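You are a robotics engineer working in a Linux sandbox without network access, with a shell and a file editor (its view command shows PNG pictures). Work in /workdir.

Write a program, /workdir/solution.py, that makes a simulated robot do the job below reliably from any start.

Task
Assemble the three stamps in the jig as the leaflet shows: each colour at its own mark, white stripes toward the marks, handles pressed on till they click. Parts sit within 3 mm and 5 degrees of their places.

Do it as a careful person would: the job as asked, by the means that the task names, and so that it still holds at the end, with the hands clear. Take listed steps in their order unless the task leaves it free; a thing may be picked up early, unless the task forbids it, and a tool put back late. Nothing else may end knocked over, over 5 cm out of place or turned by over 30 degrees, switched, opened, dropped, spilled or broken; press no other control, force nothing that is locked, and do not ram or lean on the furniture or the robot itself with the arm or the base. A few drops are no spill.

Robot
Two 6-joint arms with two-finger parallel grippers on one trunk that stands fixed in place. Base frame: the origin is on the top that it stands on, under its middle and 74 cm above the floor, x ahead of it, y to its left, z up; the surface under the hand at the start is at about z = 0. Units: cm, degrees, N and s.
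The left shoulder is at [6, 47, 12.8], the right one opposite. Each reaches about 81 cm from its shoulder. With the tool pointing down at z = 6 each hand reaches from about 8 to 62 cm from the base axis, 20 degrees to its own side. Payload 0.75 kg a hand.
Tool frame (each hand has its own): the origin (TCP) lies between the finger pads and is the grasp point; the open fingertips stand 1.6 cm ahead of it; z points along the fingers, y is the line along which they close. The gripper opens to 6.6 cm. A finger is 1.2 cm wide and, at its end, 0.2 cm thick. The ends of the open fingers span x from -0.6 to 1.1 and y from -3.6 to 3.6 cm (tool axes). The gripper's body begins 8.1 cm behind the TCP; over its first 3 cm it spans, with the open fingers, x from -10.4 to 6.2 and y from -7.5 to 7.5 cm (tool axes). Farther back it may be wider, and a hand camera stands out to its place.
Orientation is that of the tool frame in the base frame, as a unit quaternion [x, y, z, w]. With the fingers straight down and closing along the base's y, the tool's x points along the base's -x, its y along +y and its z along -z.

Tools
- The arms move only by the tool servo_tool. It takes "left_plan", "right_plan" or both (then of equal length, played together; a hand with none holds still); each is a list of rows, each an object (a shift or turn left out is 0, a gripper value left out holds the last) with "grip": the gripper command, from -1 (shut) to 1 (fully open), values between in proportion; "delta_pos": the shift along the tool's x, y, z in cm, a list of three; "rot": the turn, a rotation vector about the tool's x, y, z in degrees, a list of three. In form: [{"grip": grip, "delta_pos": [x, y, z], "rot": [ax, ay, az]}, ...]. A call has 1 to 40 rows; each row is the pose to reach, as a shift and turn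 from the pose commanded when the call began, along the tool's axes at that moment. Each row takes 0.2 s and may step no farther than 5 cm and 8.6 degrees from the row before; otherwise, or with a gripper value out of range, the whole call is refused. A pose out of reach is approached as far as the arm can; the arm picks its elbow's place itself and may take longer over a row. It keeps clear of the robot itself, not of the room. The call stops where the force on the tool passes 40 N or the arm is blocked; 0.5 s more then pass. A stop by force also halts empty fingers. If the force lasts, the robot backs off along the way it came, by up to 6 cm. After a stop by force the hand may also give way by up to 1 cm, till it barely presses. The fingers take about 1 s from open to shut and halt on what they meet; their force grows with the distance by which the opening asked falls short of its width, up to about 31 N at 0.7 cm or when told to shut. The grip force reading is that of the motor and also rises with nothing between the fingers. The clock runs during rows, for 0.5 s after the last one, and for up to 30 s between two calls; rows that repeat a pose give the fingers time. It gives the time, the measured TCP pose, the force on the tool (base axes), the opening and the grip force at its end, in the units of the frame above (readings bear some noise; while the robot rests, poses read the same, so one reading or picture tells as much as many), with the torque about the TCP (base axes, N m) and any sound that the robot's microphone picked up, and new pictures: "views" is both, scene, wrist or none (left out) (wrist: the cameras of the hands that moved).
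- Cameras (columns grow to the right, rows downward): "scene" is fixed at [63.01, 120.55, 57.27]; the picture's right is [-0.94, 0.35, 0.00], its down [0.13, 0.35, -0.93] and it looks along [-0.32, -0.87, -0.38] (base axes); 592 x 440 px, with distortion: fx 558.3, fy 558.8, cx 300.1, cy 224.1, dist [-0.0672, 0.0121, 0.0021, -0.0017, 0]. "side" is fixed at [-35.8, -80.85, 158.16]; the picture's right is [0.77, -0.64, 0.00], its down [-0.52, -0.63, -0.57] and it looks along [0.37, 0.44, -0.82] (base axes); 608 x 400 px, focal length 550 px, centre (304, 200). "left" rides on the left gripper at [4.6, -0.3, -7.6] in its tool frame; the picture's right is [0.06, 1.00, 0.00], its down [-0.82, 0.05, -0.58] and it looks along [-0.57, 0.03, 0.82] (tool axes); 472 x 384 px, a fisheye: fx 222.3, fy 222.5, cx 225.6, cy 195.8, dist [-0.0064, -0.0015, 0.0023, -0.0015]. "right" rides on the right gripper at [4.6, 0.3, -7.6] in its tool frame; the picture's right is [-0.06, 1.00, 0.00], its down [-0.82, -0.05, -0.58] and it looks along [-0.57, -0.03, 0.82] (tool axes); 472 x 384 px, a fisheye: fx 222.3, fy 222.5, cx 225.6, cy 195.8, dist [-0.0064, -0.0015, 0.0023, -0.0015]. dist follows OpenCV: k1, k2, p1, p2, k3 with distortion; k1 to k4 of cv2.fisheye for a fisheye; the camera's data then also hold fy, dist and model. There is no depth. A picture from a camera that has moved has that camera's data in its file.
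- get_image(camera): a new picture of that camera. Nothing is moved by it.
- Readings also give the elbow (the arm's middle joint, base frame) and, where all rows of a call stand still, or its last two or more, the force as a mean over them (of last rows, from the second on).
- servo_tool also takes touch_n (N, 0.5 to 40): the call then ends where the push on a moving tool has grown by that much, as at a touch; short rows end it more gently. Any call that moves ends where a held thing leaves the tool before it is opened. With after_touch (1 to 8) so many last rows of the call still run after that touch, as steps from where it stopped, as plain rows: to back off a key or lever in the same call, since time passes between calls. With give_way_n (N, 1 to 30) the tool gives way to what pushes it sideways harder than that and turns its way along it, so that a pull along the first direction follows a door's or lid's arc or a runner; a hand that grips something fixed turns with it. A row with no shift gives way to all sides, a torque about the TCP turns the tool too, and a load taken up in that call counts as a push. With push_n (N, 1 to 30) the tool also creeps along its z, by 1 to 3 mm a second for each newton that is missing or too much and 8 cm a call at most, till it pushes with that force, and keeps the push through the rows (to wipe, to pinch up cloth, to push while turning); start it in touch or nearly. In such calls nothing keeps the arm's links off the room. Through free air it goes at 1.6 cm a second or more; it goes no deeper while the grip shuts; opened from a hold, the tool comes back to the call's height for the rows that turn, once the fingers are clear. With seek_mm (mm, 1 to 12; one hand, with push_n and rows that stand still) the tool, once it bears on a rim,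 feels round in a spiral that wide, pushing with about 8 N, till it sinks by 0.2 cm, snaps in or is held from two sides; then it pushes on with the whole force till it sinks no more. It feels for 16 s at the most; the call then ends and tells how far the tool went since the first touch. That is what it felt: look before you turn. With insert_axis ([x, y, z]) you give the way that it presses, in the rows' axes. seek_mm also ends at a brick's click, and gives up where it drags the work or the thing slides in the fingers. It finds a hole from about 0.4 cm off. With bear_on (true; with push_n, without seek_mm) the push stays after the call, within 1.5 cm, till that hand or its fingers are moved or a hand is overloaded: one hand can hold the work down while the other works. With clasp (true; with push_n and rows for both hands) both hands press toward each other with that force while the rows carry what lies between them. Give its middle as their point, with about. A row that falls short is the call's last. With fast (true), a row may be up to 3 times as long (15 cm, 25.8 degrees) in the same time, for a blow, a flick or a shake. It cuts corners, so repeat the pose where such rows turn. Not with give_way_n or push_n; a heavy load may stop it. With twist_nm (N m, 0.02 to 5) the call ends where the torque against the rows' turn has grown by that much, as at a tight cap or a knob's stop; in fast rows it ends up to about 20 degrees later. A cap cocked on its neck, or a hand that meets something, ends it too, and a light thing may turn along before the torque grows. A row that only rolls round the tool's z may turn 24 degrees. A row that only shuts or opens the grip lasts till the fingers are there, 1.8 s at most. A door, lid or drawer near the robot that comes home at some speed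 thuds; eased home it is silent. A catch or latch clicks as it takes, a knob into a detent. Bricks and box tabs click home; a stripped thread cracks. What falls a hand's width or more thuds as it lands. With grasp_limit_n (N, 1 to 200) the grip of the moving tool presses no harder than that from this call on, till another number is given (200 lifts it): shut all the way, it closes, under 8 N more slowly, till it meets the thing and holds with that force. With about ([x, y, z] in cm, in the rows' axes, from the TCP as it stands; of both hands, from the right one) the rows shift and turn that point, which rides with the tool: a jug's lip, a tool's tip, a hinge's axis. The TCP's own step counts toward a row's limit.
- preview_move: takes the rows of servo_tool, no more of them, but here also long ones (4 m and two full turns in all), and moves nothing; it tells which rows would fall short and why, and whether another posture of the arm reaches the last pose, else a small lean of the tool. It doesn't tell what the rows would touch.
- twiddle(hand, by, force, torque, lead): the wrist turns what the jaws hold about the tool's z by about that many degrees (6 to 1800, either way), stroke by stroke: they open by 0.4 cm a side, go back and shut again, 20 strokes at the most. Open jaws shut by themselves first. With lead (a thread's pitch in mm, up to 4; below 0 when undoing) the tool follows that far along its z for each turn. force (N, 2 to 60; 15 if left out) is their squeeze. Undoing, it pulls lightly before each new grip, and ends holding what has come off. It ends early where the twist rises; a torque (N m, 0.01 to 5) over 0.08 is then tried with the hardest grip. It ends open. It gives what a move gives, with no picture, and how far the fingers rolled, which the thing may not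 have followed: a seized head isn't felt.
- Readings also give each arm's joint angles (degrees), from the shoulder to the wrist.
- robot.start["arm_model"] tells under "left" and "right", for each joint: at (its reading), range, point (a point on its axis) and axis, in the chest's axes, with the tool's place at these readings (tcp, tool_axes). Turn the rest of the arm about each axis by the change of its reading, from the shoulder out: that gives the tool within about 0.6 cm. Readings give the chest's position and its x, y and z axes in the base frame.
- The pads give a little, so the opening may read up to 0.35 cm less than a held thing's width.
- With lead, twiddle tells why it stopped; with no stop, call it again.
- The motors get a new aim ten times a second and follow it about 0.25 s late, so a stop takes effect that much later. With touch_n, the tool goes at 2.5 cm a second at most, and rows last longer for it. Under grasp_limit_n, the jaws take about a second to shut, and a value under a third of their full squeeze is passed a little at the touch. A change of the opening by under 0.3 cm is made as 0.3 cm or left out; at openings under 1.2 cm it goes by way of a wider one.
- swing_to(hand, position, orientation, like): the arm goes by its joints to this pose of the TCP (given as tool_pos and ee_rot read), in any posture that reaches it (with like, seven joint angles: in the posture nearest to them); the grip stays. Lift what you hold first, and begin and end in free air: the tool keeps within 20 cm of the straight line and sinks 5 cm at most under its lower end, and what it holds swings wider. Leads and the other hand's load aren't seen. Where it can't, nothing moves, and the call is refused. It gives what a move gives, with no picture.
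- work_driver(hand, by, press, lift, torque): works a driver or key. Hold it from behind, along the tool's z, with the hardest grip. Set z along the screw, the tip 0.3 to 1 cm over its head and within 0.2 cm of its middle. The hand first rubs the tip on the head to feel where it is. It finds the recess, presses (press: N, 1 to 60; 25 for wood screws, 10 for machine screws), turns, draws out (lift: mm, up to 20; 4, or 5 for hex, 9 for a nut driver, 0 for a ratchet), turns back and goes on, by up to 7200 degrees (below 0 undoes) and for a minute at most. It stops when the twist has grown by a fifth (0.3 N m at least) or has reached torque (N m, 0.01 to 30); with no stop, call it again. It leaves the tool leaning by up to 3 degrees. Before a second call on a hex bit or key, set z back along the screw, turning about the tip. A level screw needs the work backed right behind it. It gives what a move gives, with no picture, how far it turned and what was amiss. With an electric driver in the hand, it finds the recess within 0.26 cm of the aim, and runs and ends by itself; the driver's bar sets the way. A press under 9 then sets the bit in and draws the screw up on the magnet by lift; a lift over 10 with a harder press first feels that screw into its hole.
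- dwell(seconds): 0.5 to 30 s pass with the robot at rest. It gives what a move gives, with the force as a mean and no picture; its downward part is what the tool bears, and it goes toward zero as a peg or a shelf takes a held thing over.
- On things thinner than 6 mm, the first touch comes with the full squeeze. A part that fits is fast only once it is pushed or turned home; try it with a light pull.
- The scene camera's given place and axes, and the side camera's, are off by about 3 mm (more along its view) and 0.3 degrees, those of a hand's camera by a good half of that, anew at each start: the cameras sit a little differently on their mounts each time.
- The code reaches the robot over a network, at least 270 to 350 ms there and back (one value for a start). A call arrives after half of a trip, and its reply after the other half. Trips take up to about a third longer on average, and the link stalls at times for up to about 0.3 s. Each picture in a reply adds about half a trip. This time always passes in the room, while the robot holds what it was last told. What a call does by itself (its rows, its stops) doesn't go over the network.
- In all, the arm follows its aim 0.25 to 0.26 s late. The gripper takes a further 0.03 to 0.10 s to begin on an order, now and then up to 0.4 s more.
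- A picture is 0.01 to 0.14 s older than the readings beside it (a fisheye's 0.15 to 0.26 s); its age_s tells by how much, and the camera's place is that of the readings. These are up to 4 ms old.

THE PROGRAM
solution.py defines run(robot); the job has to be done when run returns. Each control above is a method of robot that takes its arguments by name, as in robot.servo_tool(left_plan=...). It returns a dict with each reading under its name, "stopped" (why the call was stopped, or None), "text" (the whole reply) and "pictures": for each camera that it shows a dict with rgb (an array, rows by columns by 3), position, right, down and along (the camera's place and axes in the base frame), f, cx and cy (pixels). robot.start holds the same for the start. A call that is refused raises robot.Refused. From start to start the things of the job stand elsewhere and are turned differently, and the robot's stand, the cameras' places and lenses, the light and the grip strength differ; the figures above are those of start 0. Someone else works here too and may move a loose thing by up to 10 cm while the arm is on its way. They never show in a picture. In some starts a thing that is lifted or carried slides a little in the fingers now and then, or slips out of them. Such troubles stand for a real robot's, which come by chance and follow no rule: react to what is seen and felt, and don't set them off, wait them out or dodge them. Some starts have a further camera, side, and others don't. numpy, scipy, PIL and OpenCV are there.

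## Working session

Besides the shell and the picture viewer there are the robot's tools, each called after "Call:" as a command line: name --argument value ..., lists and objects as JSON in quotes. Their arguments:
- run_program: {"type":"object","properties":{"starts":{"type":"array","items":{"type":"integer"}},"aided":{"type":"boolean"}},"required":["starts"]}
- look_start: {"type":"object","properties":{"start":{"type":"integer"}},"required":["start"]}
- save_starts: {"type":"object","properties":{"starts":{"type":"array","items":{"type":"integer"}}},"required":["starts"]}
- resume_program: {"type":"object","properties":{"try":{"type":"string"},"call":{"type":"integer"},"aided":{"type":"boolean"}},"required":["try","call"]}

Start 0 reads:
t: 0.0
left_tool_pos: [30.97, 28.07, 33.72]
left_ee_rot: [0.001, 1.0, 0.004, -0.004]
left_ft_force: [0.6, -0.1, 1.1]
left_ft_torque: [0.05, 0.03, 0.01]
left_finger_gap: 6.59
left_grip_force: 0.1
left_joint angles: [37.2, -4.7, 0.0, 74.2, -0.1, 111.2, 37.0]
left_elbow: [8.8, 44.89, 43.2]
right_tool_pos: [35.22, -2.77, 21.32]
right_ee_rot: [-0.002, 1.0, -0.004, -0.003]
right_ft_force: [-0.3, -1.2, 0.3]
right_ft_torque: [0.0, -0.03, 0.0]
right_finger_gap: 6.59
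right_grip_force: 0.1
right_joint angles: [56.5, 45.7, 0.0, 21.0, 0.0, 113.8, 56.3]
right_elbow: [20.11, -25.62, 29.5]
chest position: [-0.01, -0.0, 12.8]
chest axes: [[1.0, 0.0, 0.0], [0.0, 1.0, 0.0], [0.0, 0.0, 1.0]]
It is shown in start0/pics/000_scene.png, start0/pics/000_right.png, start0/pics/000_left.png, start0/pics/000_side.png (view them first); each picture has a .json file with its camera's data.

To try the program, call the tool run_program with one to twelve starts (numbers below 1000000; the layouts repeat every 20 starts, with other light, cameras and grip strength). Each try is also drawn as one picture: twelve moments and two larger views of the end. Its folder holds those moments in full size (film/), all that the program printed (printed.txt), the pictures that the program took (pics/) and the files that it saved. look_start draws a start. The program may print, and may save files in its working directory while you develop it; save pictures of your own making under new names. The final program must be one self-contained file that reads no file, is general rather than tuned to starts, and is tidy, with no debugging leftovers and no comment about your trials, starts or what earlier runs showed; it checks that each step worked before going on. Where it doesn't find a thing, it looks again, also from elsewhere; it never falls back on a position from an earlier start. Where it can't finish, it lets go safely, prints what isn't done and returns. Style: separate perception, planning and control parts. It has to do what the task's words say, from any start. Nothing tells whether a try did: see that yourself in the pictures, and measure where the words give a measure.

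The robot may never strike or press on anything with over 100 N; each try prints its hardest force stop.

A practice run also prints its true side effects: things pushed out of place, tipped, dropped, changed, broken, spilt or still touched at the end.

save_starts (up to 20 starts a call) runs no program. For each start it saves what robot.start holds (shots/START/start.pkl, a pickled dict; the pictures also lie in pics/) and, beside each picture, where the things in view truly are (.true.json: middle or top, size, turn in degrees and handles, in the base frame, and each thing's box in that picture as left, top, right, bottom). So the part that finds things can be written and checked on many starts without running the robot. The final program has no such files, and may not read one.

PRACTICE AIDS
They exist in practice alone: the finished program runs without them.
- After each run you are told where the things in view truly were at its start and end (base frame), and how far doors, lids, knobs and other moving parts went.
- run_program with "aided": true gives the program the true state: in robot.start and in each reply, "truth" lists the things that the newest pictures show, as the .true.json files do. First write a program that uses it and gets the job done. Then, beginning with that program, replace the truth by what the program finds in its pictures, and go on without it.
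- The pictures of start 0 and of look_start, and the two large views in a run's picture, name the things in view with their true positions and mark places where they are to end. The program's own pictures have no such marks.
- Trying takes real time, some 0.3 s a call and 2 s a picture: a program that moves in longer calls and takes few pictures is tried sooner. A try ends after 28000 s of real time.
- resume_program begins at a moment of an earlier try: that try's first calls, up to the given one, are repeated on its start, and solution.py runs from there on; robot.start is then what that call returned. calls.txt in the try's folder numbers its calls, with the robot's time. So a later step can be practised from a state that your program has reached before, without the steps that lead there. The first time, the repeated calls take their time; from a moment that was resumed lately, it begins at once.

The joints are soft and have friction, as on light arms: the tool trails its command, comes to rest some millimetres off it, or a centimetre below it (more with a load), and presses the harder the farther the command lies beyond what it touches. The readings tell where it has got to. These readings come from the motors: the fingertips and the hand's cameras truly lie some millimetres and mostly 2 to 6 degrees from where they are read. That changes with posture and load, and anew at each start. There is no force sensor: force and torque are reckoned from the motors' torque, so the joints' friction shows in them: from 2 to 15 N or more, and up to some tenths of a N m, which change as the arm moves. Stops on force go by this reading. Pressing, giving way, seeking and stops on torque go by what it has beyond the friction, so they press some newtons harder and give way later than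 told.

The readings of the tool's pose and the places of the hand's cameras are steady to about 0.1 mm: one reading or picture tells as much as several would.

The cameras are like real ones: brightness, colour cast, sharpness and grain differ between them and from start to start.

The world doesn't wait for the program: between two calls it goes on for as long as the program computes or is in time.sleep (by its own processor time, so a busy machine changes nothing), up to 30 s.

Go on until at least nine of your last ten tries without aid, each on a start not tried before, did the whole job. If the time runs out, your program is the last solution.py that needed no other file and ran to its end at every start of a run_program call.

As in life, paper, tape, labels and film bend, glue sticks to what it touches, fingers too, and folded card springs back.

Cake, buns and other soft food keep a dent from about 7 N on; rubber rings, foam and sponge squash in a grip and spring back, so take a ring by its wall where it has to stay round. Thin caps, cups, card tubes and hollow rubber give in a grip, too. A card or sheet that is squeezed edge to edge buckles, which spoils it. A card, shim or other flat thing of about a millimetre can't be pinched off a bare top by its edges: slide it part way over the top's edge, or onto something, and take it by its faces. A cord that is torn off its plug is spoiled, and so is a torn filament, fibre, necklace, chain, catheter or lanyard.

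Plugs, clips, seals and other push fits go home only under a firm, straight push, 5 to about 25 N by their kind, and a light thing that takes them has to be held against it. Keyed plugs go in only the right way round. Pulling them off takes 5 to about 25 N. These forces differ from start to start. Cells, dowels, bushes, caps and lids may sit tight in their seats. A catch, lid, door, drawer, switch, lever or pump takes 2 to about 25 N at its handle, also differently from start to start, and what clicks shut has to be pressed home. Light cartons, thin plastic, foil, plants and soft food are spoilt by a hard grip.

```bash
cd /workdir; ls -laR . | head -50; cat start0/pics/*.json; nproc; free -g; python3 -V
```

```text
.:
total 16
drwxr-xr-x  4 agent agent 4096 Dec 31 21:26 .
drwxr-xr-x 22 root  root  4096 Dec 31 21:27 ..
drwxr-xr-x  2 agent agent 4096 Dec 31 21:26 pics
drwxr-xr-x  3 agent agent 4096 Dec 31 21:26 start0

./pics:
total 8
drwxr-xr-x 2 agent agent 4096 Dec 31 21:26 .
drwxr-xr-x 4 agent agent 4096 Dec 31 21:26 ..

./start0:
total 12
drwxr-xr-x 3 agent agent 4096 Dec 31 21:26 .
drwxr-xr-x 4 agent agent 4096 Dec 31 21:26 ..
drwxr-xr-x 2 agent agent 4096 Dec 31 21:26 pics

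./start0/pics:
total 1412
drwxr-xr-x 2 agent agent   4096 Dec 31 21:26 .
drwxr-xr-x 3 agent agent   4096 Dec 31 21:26 ..
-rw-r--r-- 1 agent agent    272 Jan  1  1970 000_left.json
-rw-r--r-- 1 agent agent 300262 Jan  1  1970 000_left.png
-rw-r--r-- 1 agent agent    275 Jan  1  1970 000_right.json
-rw-r--r-- 1 agent agent 287541 Jan  1  1970 000_right.png
-rw-r--r-- 1 agent agent    274 Jan  1  1970 000_scene.json
-rw-r--r-- 1 agent agent 448835 Jan  1  1970 000_scene.png
-rw-r--r-- 1 agent agent    195 Jan  1  1970 000_side.json
-rw-r--r-- 1 agent agent 375358 Jan  1  1970 000_side.png
{"position": [26.4, 27.67, 41.37], "right": [-0.0575, 0.9983, 0.0082], "down": [0.8209, 0.0425, 0.5696], "along": [0.5682, 0.0395, -0.8219], "f": 222.3, "cx": 225.6, "cy": 195.8, "fy": 222.5, "dist": [-0.0064, -0.0015, 0.0023, -0.0015], "model": "fisheye", "age_s": 0.204}{"position": [30.63, -2.39, 28.92], "right": [0.0562, 0.9984, -0.0092], "down": [0.8189, -0.0409, 0.5725], "along": [0.5712, -0.0396, -0.8199], "f": 222.3, "cx": 225.6, "cy": 195.8, "fy": 222.5, "dist": [-0.0064, -0.0015, 0.0023, -0.0015], "model": "fisheye", "age_s": 0.177}{"position": [63.01, 120.55, 57.27], "right": [-0.9382, 0.346, 0.0], "down": [0.1308, 0.3547, -0.9258], "along": [-0.3203, -0.8686, -0.3781], "f": 558.3, "cx": 300.1, "cy": 224.1, "fy": 558.8, "dist": [-0.0672, 0.0121, 0.0021, -0.0017, 0], "model": "radial", "age_s": 0.089}{"position": [-35.8, -80.85, 158.16], "right": [0.7699, -0.6381, 0.0], "down": [-0.523, -0.631, -0.5729], "along": [0.3656, 0.4411, -0.8196], "f": 549.5, "cx": 304.0, "cy": 200.0, "age_s": 0.076}2
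               total        used        free      shared  buff/cache   available
Mem:               3           0           3           0           0           3
Swap:              0           0           0
Python 3.13.15
```

View /workdir/start0/pics/000_scene.png

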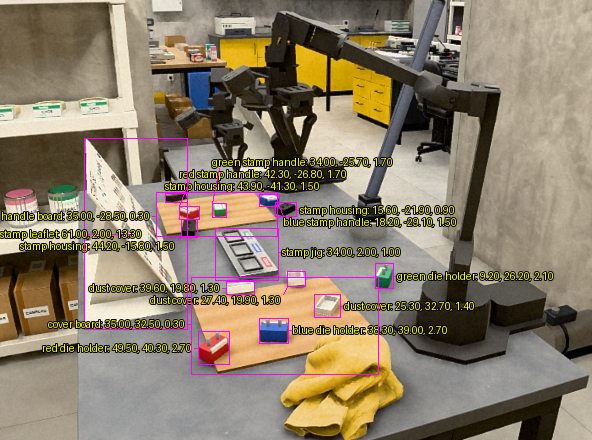

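View /workdir/start0/pics/000_right.png

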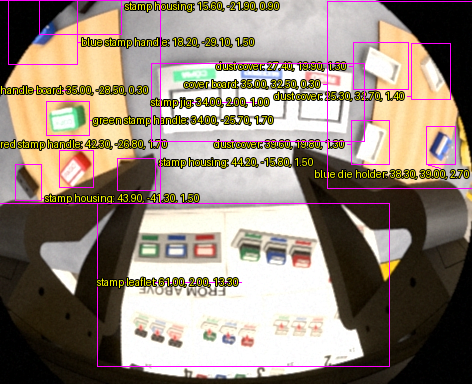

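View /workdir/start0/pics/000_left.png

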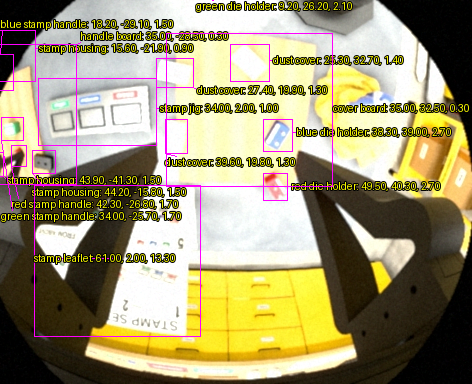

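View /workdir/start0/pics/000_side.png

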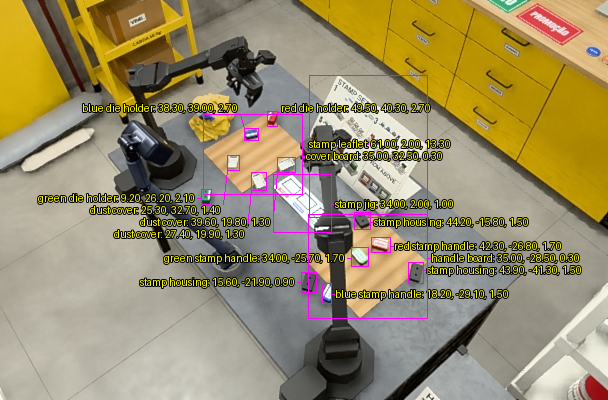

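Call:
save_starts --starts '[0,1,2,3,4,5,6,7,8,9,10,11,12,13,14,15,16,17,18,19]'

```text
shots/0: start.pkl, pics/000_scene.true.json, pics/000_right.true.json, pics/000_left.true.json, pics/000_side.true.json
shots/1: start.pkl, pics/000_scene.true.json, pics/000_right.true.json, pics/000_left.true.json, pics/000_side.true.json
shots/2: start.pkl, pics/000_scene.true.json, pics/000_right.true.json, pics/000_left.true.json, pics/000_side.true.json
shots/3: start.pkl, pics/000_scene.true.json, pics/000_right.true.json, pics/000_left.true.json, pics/000_side.true.json
shots/4: start.pkl, pics/000_scene.true.json, pics/000_right.true.json, pics/000_left.true.json, pics/000_side.true.json
shots/5: start.pkl, pics/000_scene.true.json, pics/000_right.true.json, pics/000_left.true.json, pics/000_side.true.json
shots/6: start.pkl, pics/000_scene.true.json, pics/000_right.true.json, pics/000_left.true.json, pics/000_side.true.json
shots/7: start.pkl, pics/000_scene.true.json, pics/000_right.true.json, pics/000_left.true.json, pics/000_side.true.json
shots/8: start.pkl, pics/000_scene.true.json, pics/000_right.true.json, pics/000_left.true.json, pics/000_side.true.json
shots/9: start.pkl, pics/000_scene.true.json, pics/000_right.true.json, pics/000_left.true.json, pics/000_side.true.json
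shots/10: start.pkl, pics/000_scene.true.json, pics/000_right.true.json, pics/000_left.true.json, pics/000_side.true.json
shots/11: start.pkl, pics/000_scene.true.json, pics/000_right.true.json, pics/000_left.true.json, pics/000_side.true.json
shots/12: start.pkl, pics/000_scene.true.json, pics/000_right.true.json, pics/000_left.true.json, pics/000_side.true.json
shots/13: start.pkl, pics/000_scene.true.json, pics/000_right.true.json, pics/000_left.true.json, pics/000_side.true.json
shots/14: start.pkl, pics/000_scene.true.json, pics/000_right.true.json, pics/000_left.true.json, pics/000_side.true.json
shots/15: start.pkl, pics/000_scene.true.json, pics/000_right.true.json, pics/000_left.true.json, pics/000_side.true.json
shots/16: start.pkl, pics/000_scene.true.json, pics/000_right.true.json, pics/000_left.true.json, pics/000_side.true.json
shots/17: start.pkl, pics/000_scene.true.json, pics/000_right.true.json, pics/000_left.true.json, pics/000_side.true.json
shots/18: start.pkl, pics/000_scene.true.json, pics/000_right.true.json, pics/000_left.true.json, pics/000_side.true.json
shots/19: start.pkl, pics/000_scene.true.json, pics/000_right.true.json, pics/000_left.true.json, pics/000_side.true.json
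```

```bash
cd /workdir; ls shots/0 shots/0/pics; python3 -c "
import pickle
d=pickle.load(open('shots/0/start.pkl','rb'))
for k,v in d.items():
    if k=='pictures':
        for c,p in v.items(): print(c,{a:(b.shape if hasattr(b,'shape') and a=='rgb' else b) for a,b in p.items()})
    else: print(k,repr(v))
"; cat shots/0/pics/000_scene.true.json; pip list 2>/dev/null
```

```text
shots/0:
pics
start.pkl

shots/0/pics:
000_left.json
000_left.png
000_left.true.json
000_right.json
000_right.png
000_right.true.json
000_scene.json
000_scene.png
000_scene.true.json
000_side.json
000_side.png
000_side.true.json
stopped None
text 't: 0.0\nleft_tool_pos: [30.97, 28.07, 33.72]\nleft_ee_rot: [0.001, 1.0, 0.004, -0.004]\nleft_ft_force: [0.6, -0.1, 1.1]\nleft_ft_torque: [0.05, 0.03, 0.01]\nleft_finger_gap: 6.59\nleft_grip_force: 0.1\nleft_joint angles: [37.2, -4.7, 0.0, 74.2, -0.1, 111.2, 37.0]\nleft_elbow: [8.8, 44.89, 43.2]\nright_tool_pos: [35.22, -2.77, 21.32]\nright_ee_rot: [-0.002, 1.0, -0.004, -0.003]\nright_ft_force: [-0.3, -1.2, 0.3]\nright_ft_torque: [0.0, -0.03, 0.0]\nright_finger_gap: 6.59\nright_grip_force: 0.1\nright_joint angles: [56.5, 45.7, 0.0, 21.0, 0.0, 113.8, 56.3]\nright_elbow: [20.11, -25.62, 29.5]\nchest position: [-0.01, -0.0, 12.8]\nchest axes: [[1.0, 0.0, 0.0], [0.0, 1.0, 0.0], [0.0, 0.0, 1.0]]'
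t 0.0
left_tool_pos [30.97, 28.07, 33.72]
left_ee_rot [0.001, 1.0, 0.004, -0.004]
left_ft_force [0.6, -0.1, 1.1]
left_ft_torque [0.05, 0.03, 0.01]
left_finger_gap 6.59
left_grip_force 0.1
left_joint angles [37.2, -4.7, 0.0, 74.2, -0.1, 111.2, 37.0]
left_elbow [8.8, 44.89, 43.2]
right_tool_pos [35.22, -2.77, 21.32]
right_ee_rot [-0.002, 1.0, -0.004, -0.003]
right_ft_force [-0.3, -1.2, 0.3]
right_ft_torque [0.0, -0.03, 0.0]
right_finger_gap 6.59
right_grip_force 0.1
right_joint angles [56.5, 45.7, 0.0, 21.0, 0.0, 113.8, 56.3]
right_elbow [20.11, -25.62, 29.5]
chest position [-0.01, -0.0, 12.8]
chest axes [[1.0, 0.0, 0.0], [0.0, 1.0, 0.0], [0.0, 0.0, 1.0]]
scene {'position': array([ 63.01, 120.55,  57.27]), 'right': array([-0.9382,  0.346 ,  0.    ]), 'down': array([ 0.1308,  0.3547, -0.9258]), 'along': array([-0.3203, -0.8686, -0.3781]), 'f': 558.3, 'cx': 300.1, 'cy': 224.1, 'fy': 558.8, 'dist': array([-0.0672,  0.0121,  0.0021, -0.0017,  0.    ]), 'model': 'radial', 'age_s': 0.089, 'rgb': (440, 592, 3)}
right {'position': array([30.63, -2.39, 28.92]), 'right': array([ 0.0562,  0.9984, -0.0092]), 'down': array([ 0.8189, -0.0409,  0.5725]), 'along': array([ 0.5712, -0.0396, -0.8199]), 'f': 222.3, 'cx': 225.6, 'cy': 195.8, 'fy': 222.5, 'dist': array([-0.0064, -0.0015,  0.0023, -0.0015]), 'model': 'fisheye', 'age_s': 0.177, 'rgb': (384, 472, 3)}
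left {'position': array([26.4 , 27.67, 41.37]), 'right': array([-0.0575,  0.9983,  0.0082]), 'down': array([0.8209, 0.0425, 0.5696]), 'along': array([ 0.5682,  0.0395, -0.8219]), 'f': 222.3, 'cx': 225.6, 'cy': 195.8, 'fy': 222.5, 'dist': array([-0.0064, -0.0015,  0.0023, -0.0015]), 'model': 'fisheye', 'age_s': 0.204, 'rgb': (384, 472, 3)}
side {'position': array([-35.8 , -80.85, 158.16]), 'right': array([ 0.7699, -0.6381,  0.    ]), 'down': array([-0.523 , -0.631 , -0.5729]), 'along': array([ 0.3656,  0.4411, -0.8196]), 'f': 549.5, 'cx': 304.0, 'cy': 200.0, 'age_s': 0.076, 'rgb': (400, 608, 3)}
arm_model {'left': {'at': [37.19, -4.74, 0.0, 74.24, -0.05, 111.16, 37.02], 'range': [[-175.0, 175.0], [-104.0, 70.0], [0.0, 0.0], [2.0, 178.0], [-175.0, 175.0], [-105.0, 126.0], [-175.0, 175.0]], 'point': [[6.0, 47.0, -4.8], [6.0, 47.0, 0.0], [6.0, 47.0, 0.0], [8.75, 44.91, 30.39], [23.68, 33.58, 37.39], [31.14, 27.92, 40.89], [31.05, 28.0, 30.42]], 'axis': [[0.0, 0.0, -1.0], [0.6045, 0.7966, 0.0], [0.0, 0.0, 0.0], [0.6045, 0.7966, 0.0], [-0.7462, 0.5663, -0.3501], [0.6042, 0.7968, 0.0008], [0.0088, -0.0078, 0.9999]], 'slides': [False, False, False, False, False, False, False], 'tcp': [30.97, 28.08, 20.92], 'tool_axes': [[-1.0, 0.0019, 0.0081], [0.0019, 1.0, 0.0077], [-0.008, 0.0078, -0.9999]]}, 'right': {'at': [56.54, 45.74, 0.0, 21.04, -0.01, 113.82, 56.27], 'range': [[-175.0, 175.0], [-104.0, 70.0], [0.0, 0.0], [2.0, 178.0], [-175.0, 175.0], [-105.0, 126.0], [-175.0, 175.0]], 'point': [[6.0, -47.0, -4.8], [6.0, -47.0, 0.0], [6.0, -47.0, 0.0], [20.14, -25.61, 16.68], [30.27, -10.28, 24.56], [35.34, -2.61, 28.51], [35.28, -2.7, 18.03]], 'axis': [[0.0, 0.0, 1.0], [-0.8343, 0.5514, 0.0], [0.0, 0.0, 0.0], [-0.8343, 0.5514, 0.0], [0.5067, 0.7667, 0.3944], [-0.8342, 0.5514, -0.0002],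 [-0.0056, -0.0087, -0.9999]], 'slides': [False, False, False, False, False, False, False], 'tcp': [35.23, -2.78, 8.53], 'tool_axes': [[-1.0, -0.0038, 0.0048], [-0.0039, 1.0, -0.0087], [-0.0048, -0.0087, -1.0]]}}
{"time_s": 0.0, "things": [{"name": "dust cover", "centre": [25.3, 32.7, 1.4], "size": [5.6, 3.4, 1.5], "yaw": -131.0, "tilt": 0, "foot_top_z": [0.6, 2.1], "box": [314, 294, 340, 317]}, {"name": "red die holder", "centre": [49.5, 40.3, 2.7], "size": [4.9, 2.7, 4.1], "yaw": -143.0, "tilt": 0, "foot_top_z": [0.6, 4.7], "box": [198, 331, 229, 364]}, {"name": "stamp housing", "centre": [15.6, -21.9, 0.9], "size": [5.6, 3.4, 1.8], "yaw": -144.0, "tilt": 0, "foot_top_z": [0.0, 1.8], "box": [275, 202, 296, 216]}, {"name": "dust cover", "centre": [39.6, 19.8, 1.3], "size": [5.6, 3.4, 1.5], "yaw": 172.0, "tilt": 17, "foot_top_z": [0.0, 2.6], "box": [226, 281, 254, 294]}, {"name": "blue die holder", "centre": [38.3, 39.0, 2.7], "size": [4.9, 2.7, 4.1], "yaw": -24.0, "tilt": 0, "foot_top_z": [0.6, 4.7], "box": [259, 318, 288, 343]}, {"name": "stamp housing", "centre": [43.9, -41.3, 1.5], "size": [5.6, 3.4, 1.8], "yaw": -146.0, "tilt": 11, "foot_top_z": [0.0, 2.9], "box": [165, 193, 187, 202]}, {"name": "dust cover", "centre": [27.4, 19.9, 1.3], "size": [5.6, 3.4, 1.5], "yaw": 77.0, "tilt": 11, "foot_top_z": [0.0, 2.7], "box": [287, 271, 305, 286]}, {"name": "green die holder", "centre": [9.2, 26.2, 2.1], "size": [4.9, 2.7, 4.1], "yaw": 50.0, "tilt": 0, "foot_top_z": [0.0, 4.1], "box": [375, 263, 393, 288]}, {"name": "stamp housing", "centre": [44.2, -15.8, 1.5], "size": [5.6, 3.4, 1.8], "yaw": 73.0, "tilt": 11, "foot_top_z": [0.0, 3.0], "box": [181, 219, 197, 237]}, {"name": "red stamp handle", "centre": [42.3, -26.8, 1.7], "size": [5.6, 3.2, 2.2], "yaw": 122.0, "tilt": 0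, "foot_top_z": [0.6, 2.8], "box": [179, 206, 199, 219]}, {"name": "blue stamp handle", "centre": [18.2, -29.1, 1.5], "size": [5.6, 3.2, 2.2], "yaw": -158.0, "tilt": 7, "foot_top_z": [0.0, 3.0], "box": [259, 194, 279, 206]}, {"name": "green stamp handle", "centre": [34.0, -25.7, 1.7], "size": [5.6, 3.2, 2.2], "yaw": -94.0, "tilt": 0, "foot_top_z": [0.6, 2.8], "box": [212, 203, 226, 217]}, {"name": "stamp jig", "centre": [34.0, 2.0, 1.0], "size": [25.6, 8.8, 1.9], "yaw": -90.0, "tilt": 0, "foot_top_z": [0.0, 1.9], "box": [215, 228, 278, 280]}, {"name": "stamp leaflet", "centre": [61.0, 2.0, 13.3], "size": [42.0, 19.3, 26.5], "yaw": -90.0, "tilt": 0, "foot_top_z": [0.0, 26.5], "box": [84, 138, 187, 329]}, {"name": "handle board", "centre": [35.0, -28.5, 0.3], "size": [25.0, 30.0, 0.6], "yaw": -90.0, "tilt": 0, "foot_top_z": [0.0, 0.6], "box": [156, 192, 277, 236]}, {"name": "cover board", "centre": [35.0, 32.5, 0.3], "size": [25.0, 30.0, 0.6], "yaw": -90.0, "tilt": 0, "foot_top_z": [0.0, 0.6], "box": [191, 277, 378, 374]}]}
```

```bash
cd /workdir; cat > mont.py <<'E'
import sys,cv2,numpy as np
def mont(files,out,cols=2,scale=1.0):
    ims=[cv2.imread(f) for f in files]
    ims=[cv2.resize(i,None,fx=scale,fy=scale,interpolation=cv2.INTER_CUBIC) for i in ims]
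    h=max(i.shape[0] for i in ims); w=max(i.shape[1] for i in ims)
    rows=(len(ims)+cols-1)//cols
    M=np.zeros((rows*h,cols*w,3),np.uint8)
    for k,i in enumerate(ims):
        y,x=(k//cols)*h,(k%cols)*w
        M[y:y+i.shape[0],x:x+i.shape[1]]=i
        cv2.putText(M,files[k].split('/')[-1][:-4],(x+4,y+14),0,0.45,(0,255,255),1)
    cv2.imwrite(out,M)
if __name__=='__main__':
    mont(sys.argv[4:],sys.argv[1],int(sys.argv[2]),float(sys.argv[3]))
E
mkdir -p v; python3 mont.py v/a.png 3 1 shots/{0,1,2,3,4,5}/pics/000_scene.png; python3 mont.py v/b.png 2 2 shots/0/pics/000_{right,left}.png
python3 -c "
import numpy,scipy,cv2,PIL;print(numpy.__version__,scipy.__version__,cv2.__version__)
import json
for s in range(20):
    T={}
    print('== start',s)
    import glob
    seen=set()
    for f in sorted(glob.glob(f'shots/{s}/pics/*.true.json')):
        for t in json.load(open(f))['things']:
            k=(t['name'],tuple(t['centre']))
            if k in seen: continue
            seen.add(k)
            T.setdefault(t['name'],[]).append(t)
    if s<6:
      for n in sorted(T):
        for t in T[n]: print(n,t['centre'],t['size'],t['yaw'],t['tilt'],t['foot_top_z'],{k:v for k,v in t.items() if k not in ('name','centre','size','yaw','tilt','foot_top_z','box')})
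"; which gcc g++ cc clang; python3 -c "import torch" ; python3 -c "import sklearn"; python3 -c "import numba"; python3 -c "import matplotlib"; python3 -c "import mujoco"
```

```text
2.3.5 1.16.1 4.12.0
== start 0
blue die holder [38.3, 39.0, 2.7] [4.9, 2.7, 4.1] -24.0 0 [0.6, 4.7] {}
blue stamp handle [18.2, -29.1, 1.5] [5.6, 3.2, 2.2] -158.0 7 [0.0, 3.0] {}
cover board [35.0, 32.5, 0.3] [25.0, 30.0, 0.6] -90.0 0 [0.0, 0.6] {}
dust cover [25.3, 32.7, 1.4] [5.6, 3.4, 1.5] -131.0 0 [0.6, 2.1] {}
dust cover [39.6, 19.8, 1.3] [5.6, 3.4, 1.5] 172.0 17 [0.0, 2.6] {}
dust cover [27.4, 19.9, 1.3] [5.6, 3.4, 1.5] 77.0 11 [0.0, 2.7] {}
green die holder [9.2, 26.2, 2.1] [4.9, 2.7, 4.1] 50.0 0 [0.0, 4.1] {}
green stamp handle [34.0, -25.7, 1.7] [5.6, 3.2, 2.2] -94.0 0 [0.6, 2.8] {}
handle board [35.0, -28.5, 0.3] [25.0, 30.0, 0.6] -90.0 0 [0.0, 0.6] {}
red die holder [49.5, 40.3, 2.7] [4.9, 2.7, 4.1] -143.0 0 [0.6, 4.7] {}
red stamp handle [42.3, -26.8, 1.7] [5.6, 3.2, 2.2] 122.0 0 [0.6, 2.8] {}
stamp housing [15.6, -21.9, 0.9] [5.6, 3.4, 1.8] -144.0 0 [0.0, 1.8] {}
stamp housing [43.9, -41.3, 1.5] [5.6, 3.4, 1.8] -146.0 11 [0.0, 2.9] {}
stamp housing [44.2, -15.8, 1.5] [5.6, 3.4, 1.8] 73.0 11 [0.0, 3.0] {}
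stamp jig [34.0, 2.0, 1.0] [25.6, 8.8, 1.9] -90.0 0 [0.0, 1.9] {}
stamp leaflet [61.0, 2.0, 13.3] [42.0, 19.3, 26.5] -90.0 0 [0.0, 26.5] {}
== start 1
blue die holder [51.5, 35.2, 2.3] [4.9, 2.7, 4.1] -67.0 15 [0.0, 4.7] {}
blue stamp handle [29.9, -51.7, 1.6] [5.6, 3.2, 2.2] 13.0 13 [0.0, 3.2] {}
cover board [35.0, 22.5, 0.3] [25.0, 30.0, 0.6] -90.0 0 [0.0, 0.6] {}
dust cover [13.5, 12.8, 0.8] [5.6, 3.4, 1.5] -109.0 0 [0.0, 1.5] {}
dust cover [41.8, 12.0, 1.4] [5.6, 3.4, 1.5] -9.0 0 [0.6, 2.1] {}
dust cover [34.2, 9.8, 1.3] [5.6, 3.4, 1.5] 9.0 16 [0.0, 2.6] {}
green die holder [17.9, 20.5, 2.4] [4.9, 2.7, 4.1] -158.0 8 [0.0, 4.8] {}
green stamp handle [31.5, -40.5, 1.7] [5.6, 3.2, 2.2] 28.0 0 [0.6, 2.8] {}
handle board [35.0, -38.5, 0.3] [25.0, 30.0, 0.6] -90.0 0 [0.0, 0.6] {}
red die holder [43.3, 30.3, 2.7] [4.9, 2.7, 4.1] 50.0 0 [0.6, 4.7] {}
red stamp handle [51.1, -41.3, 1.5] [5.6, 3.2, 2.2] -122.0 9 [0.0, 3.1] {}
stamp housing [23.0, -36.9, 1.5] [5.6, 3.4, 1.8] -70.0 0 [0.6, 2.4] {}
stamp housing [42.9, -44.5, 1.5] [5.6, 3.4, 1.8] 86.0 0 [0.6, 2.4] {}
stamp housing [35.2, -25.5, 1.4] [5.6, 3.4, 1.8] -45.0 10 [0.0, 2.9] {}
stamp jig [34.0, -8.0, 1.0] [25.6, 8.8, 1.9] -90.0 0 [0.0, 1.9] {}
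stamp leaflet [61.0, -8.0, 13.3] [42.0, 19.3, 26.5] -90.0 0 [0.0, 26.5] {}
== start 2
blue die holder [47.0, 38.3, 2.7] [4.9, 2.7, 4.1] 164.0 0 [0.6, 4.7] {}
blue stamp handle [23.5, -31.6, 1.7] [5.6, 3.2, 2.2] 0.0 0 [0.6, 2.8] {}
cover board [33.9, 31.1, 0.3] [25.0, 30.0, 0.6] -91.0 0 [0.0, 0.6] {}
dust cover [24.3, 25.7, 1.4] [5.6, 3.4, 1.5] -91.0 0 [0.6, 2.1] {}
dust cover [30.6, 25.7, 1.4] [5.6, 3.4, 1.5] 139.0 0 [0.6, 2.1] {}
dust cover [41.5, 20.0, 1.4] [5.6, 3.4, 1.5] 6.0 0 [0.6, 2.1] {}
green die holder [16.5, 23.0, 2.4] [4.9, 2.7, 4.1] 13.0 7 [0.0, 4.7] {}
green stamp handle [28.5, -20.9, 1.7] [5.6, 3.2, 2.2] 75.0 0 [0.6, 2.8] {}
handle board [35.0, -28.5, 0.3] [25.0, 30.0, 0.6] -90.0 0 [0.0, 0.6] {}
red die holder [35.4, 34.1, 2.7] [4.9, 2.7, 4.1] -144.0 0 [0.6, 4.7] {}
red stamp handle [41.2, -36.9, 1.7] [5.6, 3.2, 2.2] -169.0 0 [0.6, 2.8] {}
stamp housing [20.5, -23.8, 1.5] [5.6, 3.4, 1.8] 46.0 0 [0.6, 2.4] {}
stamp housing [45.8, -16.8, 1.5] [5.6, 3.4, 1.8] 59.0 0 [0.6, 2.4] {}
stamp housing [31.1, -33.5, 1.5] [5.6, 3.4, 1.8] -103.0 0 [0.6, 2.4] {}
stamp jig [34.0, 2.0, 1.0] [25.6, 8.8, 1.9] -90.0 0 [0.0, 1.9] {}
stamp leaflet [61.1, -9.0, 13.3] [42.0, 19.3, 26.5] -90.0 0 [0.0, 26.5] {}
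== start 3
blue die holder [28.8, 19.3, 2.7] [4.9, 2.7, 4.1] -80.0 0 [0.6, 4.7] {}
blue stamp handle [21.1, -46.9, 1.7] [5.6, 3.2, 2.2] 172.0 0 [0.6, 2.8] {}
cover board [35.0, 22.5, 0.3] [25.0, 30.0, 0.6] -90.0 0 [0.0, 0.6] {}
dust cover [7.7, 18.5, 0.8] [5.6, 3.4, 1.5] -40.0 0 [0.0, 1.5] {}
dust cover [35.5, 11.9, 1.4] [5.6, 3.4, 1.5] -133.0 0 [0.6, 2.1] {}
dust cover [45.9, 19.9, 1.4] [5.6, 3.4, 1.5] -109.0 0 [0.6, 2.1] {}
green die holder [16.0, 31.8, 2.1] [4.9, 2.7, 4.1] -70.0 0 [0.0, 4.1] {}
green stamp handle [33.4, -48.5, 1.7] [5.6, 3.2, 2.2] 21.0 0 [0.6, 2.8] {}
handle board [33.6, -39.1, 0.3] [25.0, 30.0, 0.6] -93.0 0 [0.0, 0.6] {}
red die holder [38.0, 21.1, 2.7] [4.9, 2.7, 4.1] -158.0 0 [0.6, 4.7] {}
red stamp handle [50.8, -50.7, 1.4] [5.6, 3.2, 2.2] 177.0 6 [0.0, 2.8] {}
stamp housing [26.8, -27.6, 1.5] [5.6, 3.4, 1.8] 7.0 0 [0.6, 2.4] {}
stamp housing [35.8, -31.4, 1.5] [5.6, 3.4, 1.8] 45.0 0 [0.6, 2.4] {}
stamp housing [34.2, -40.1, 1.5] [5.6, 3.4, 1.8] -129.0 0 [0.6, 2.4] {}
stamp jig [34.0, -8.0, 1.0] [25.6, 8.8, 1.9] -90.0 0 [0.0, 1.9] {}
stamp leaflet [61.0, -8.0, 13.3] [42.0, 19.3, 26.5] -90.0 0 [0.0, 26.5] {}
== start 4
blue die holder [49.1, 30.4, 2.7] [4.9, 2.7, 4.1] -119.0 0 [0.6, 4.7] {}
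blue stamp handle [28.6, -37.4, 1.7] [5.6, 3.2, 2.2] -25.0 0 [0.6, 2.8] {}
cover board [34.8, 24.7, 0.3] [25.0, 30.0, 0.6] -90.0 0 [0.0, 0.6] {}
dust cover [20.0, 24.7, 1.4] [5.6, 3.4, 1.5] -14.0 0 [0.6, 2.1] {}
dust cover [28.4, 14.2, 1.4] [5.6, 3.4, 1.5] 157.0 0 [0.6, 2.1] {}
dust cover [29.3, 23.2, 1.4] [5.6, 3.4, 1.5] 130.0 0 [0.6, 2.1] {}
green die holder [23.9, 34.0, 2.7] [4.9, 2.7, 4.1] 25.0 0 [0.6, 4.7] {}
green stamp handle [43.6, -43.3, 1.7] [5.6, 3.2, 2.2] 82.0 0 [0.6, 2.8] {}
handle board [35.0, -33.5, 0.3] [25.0, 30.0, 0.6] -90.0 0 [0.0, 0.6] {}Traceback (most recent call last):
  File "<string>", line 17, in <module>
    for t in T[n]: print(n,t['centre'],t['size'],t['yaw'],t['tilt'],t['foot_top_z'],{k:v for k,v in t.items() if k not in ('name','centre','size','yaw','tilt','foot_top_z','box')})
                                       ~^^^^^^^^
KeyError: 'size'
which: no gcc in (/usr/local/sbin:/usr/local/bin:/usr/sbin:/usr/bin:/sbin:/bin)
which: no g++ in (/usr/local/sbin:/usr/local/bin:/usr/sbin:/usr/bin:/sbin:/bin)
which: no cc in (/usr/local/sbin:/usr/local/bin:/usr/sbin:/usr/bin:/sbin:/bin)
which: no clang in (/usr/local/sbin:/usr/local/bin:/usr/sbin:/usr/bin:/sbin:/bin)
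Traceback (most recent call last):
  File "<string>", line 1, in <module>
    import torch
ModuleNotFoundError: No module named 'torch'
Traceback (most recent call last):
  File "<string>", line 1, in <module>
    import sklearn
ModuleNotFoundError: No module named 'sklearn'
Traceback (most recent call last):
  File "<string>", line 1, in <module>
    import numba
ModuleNotFoundError: No module named 'numba'
Traceback (most recent call last):
  File "<string>", line 1, in <module>
    import matplotlib
ModuleNotFoundError: No module named 'matplotlib'
```

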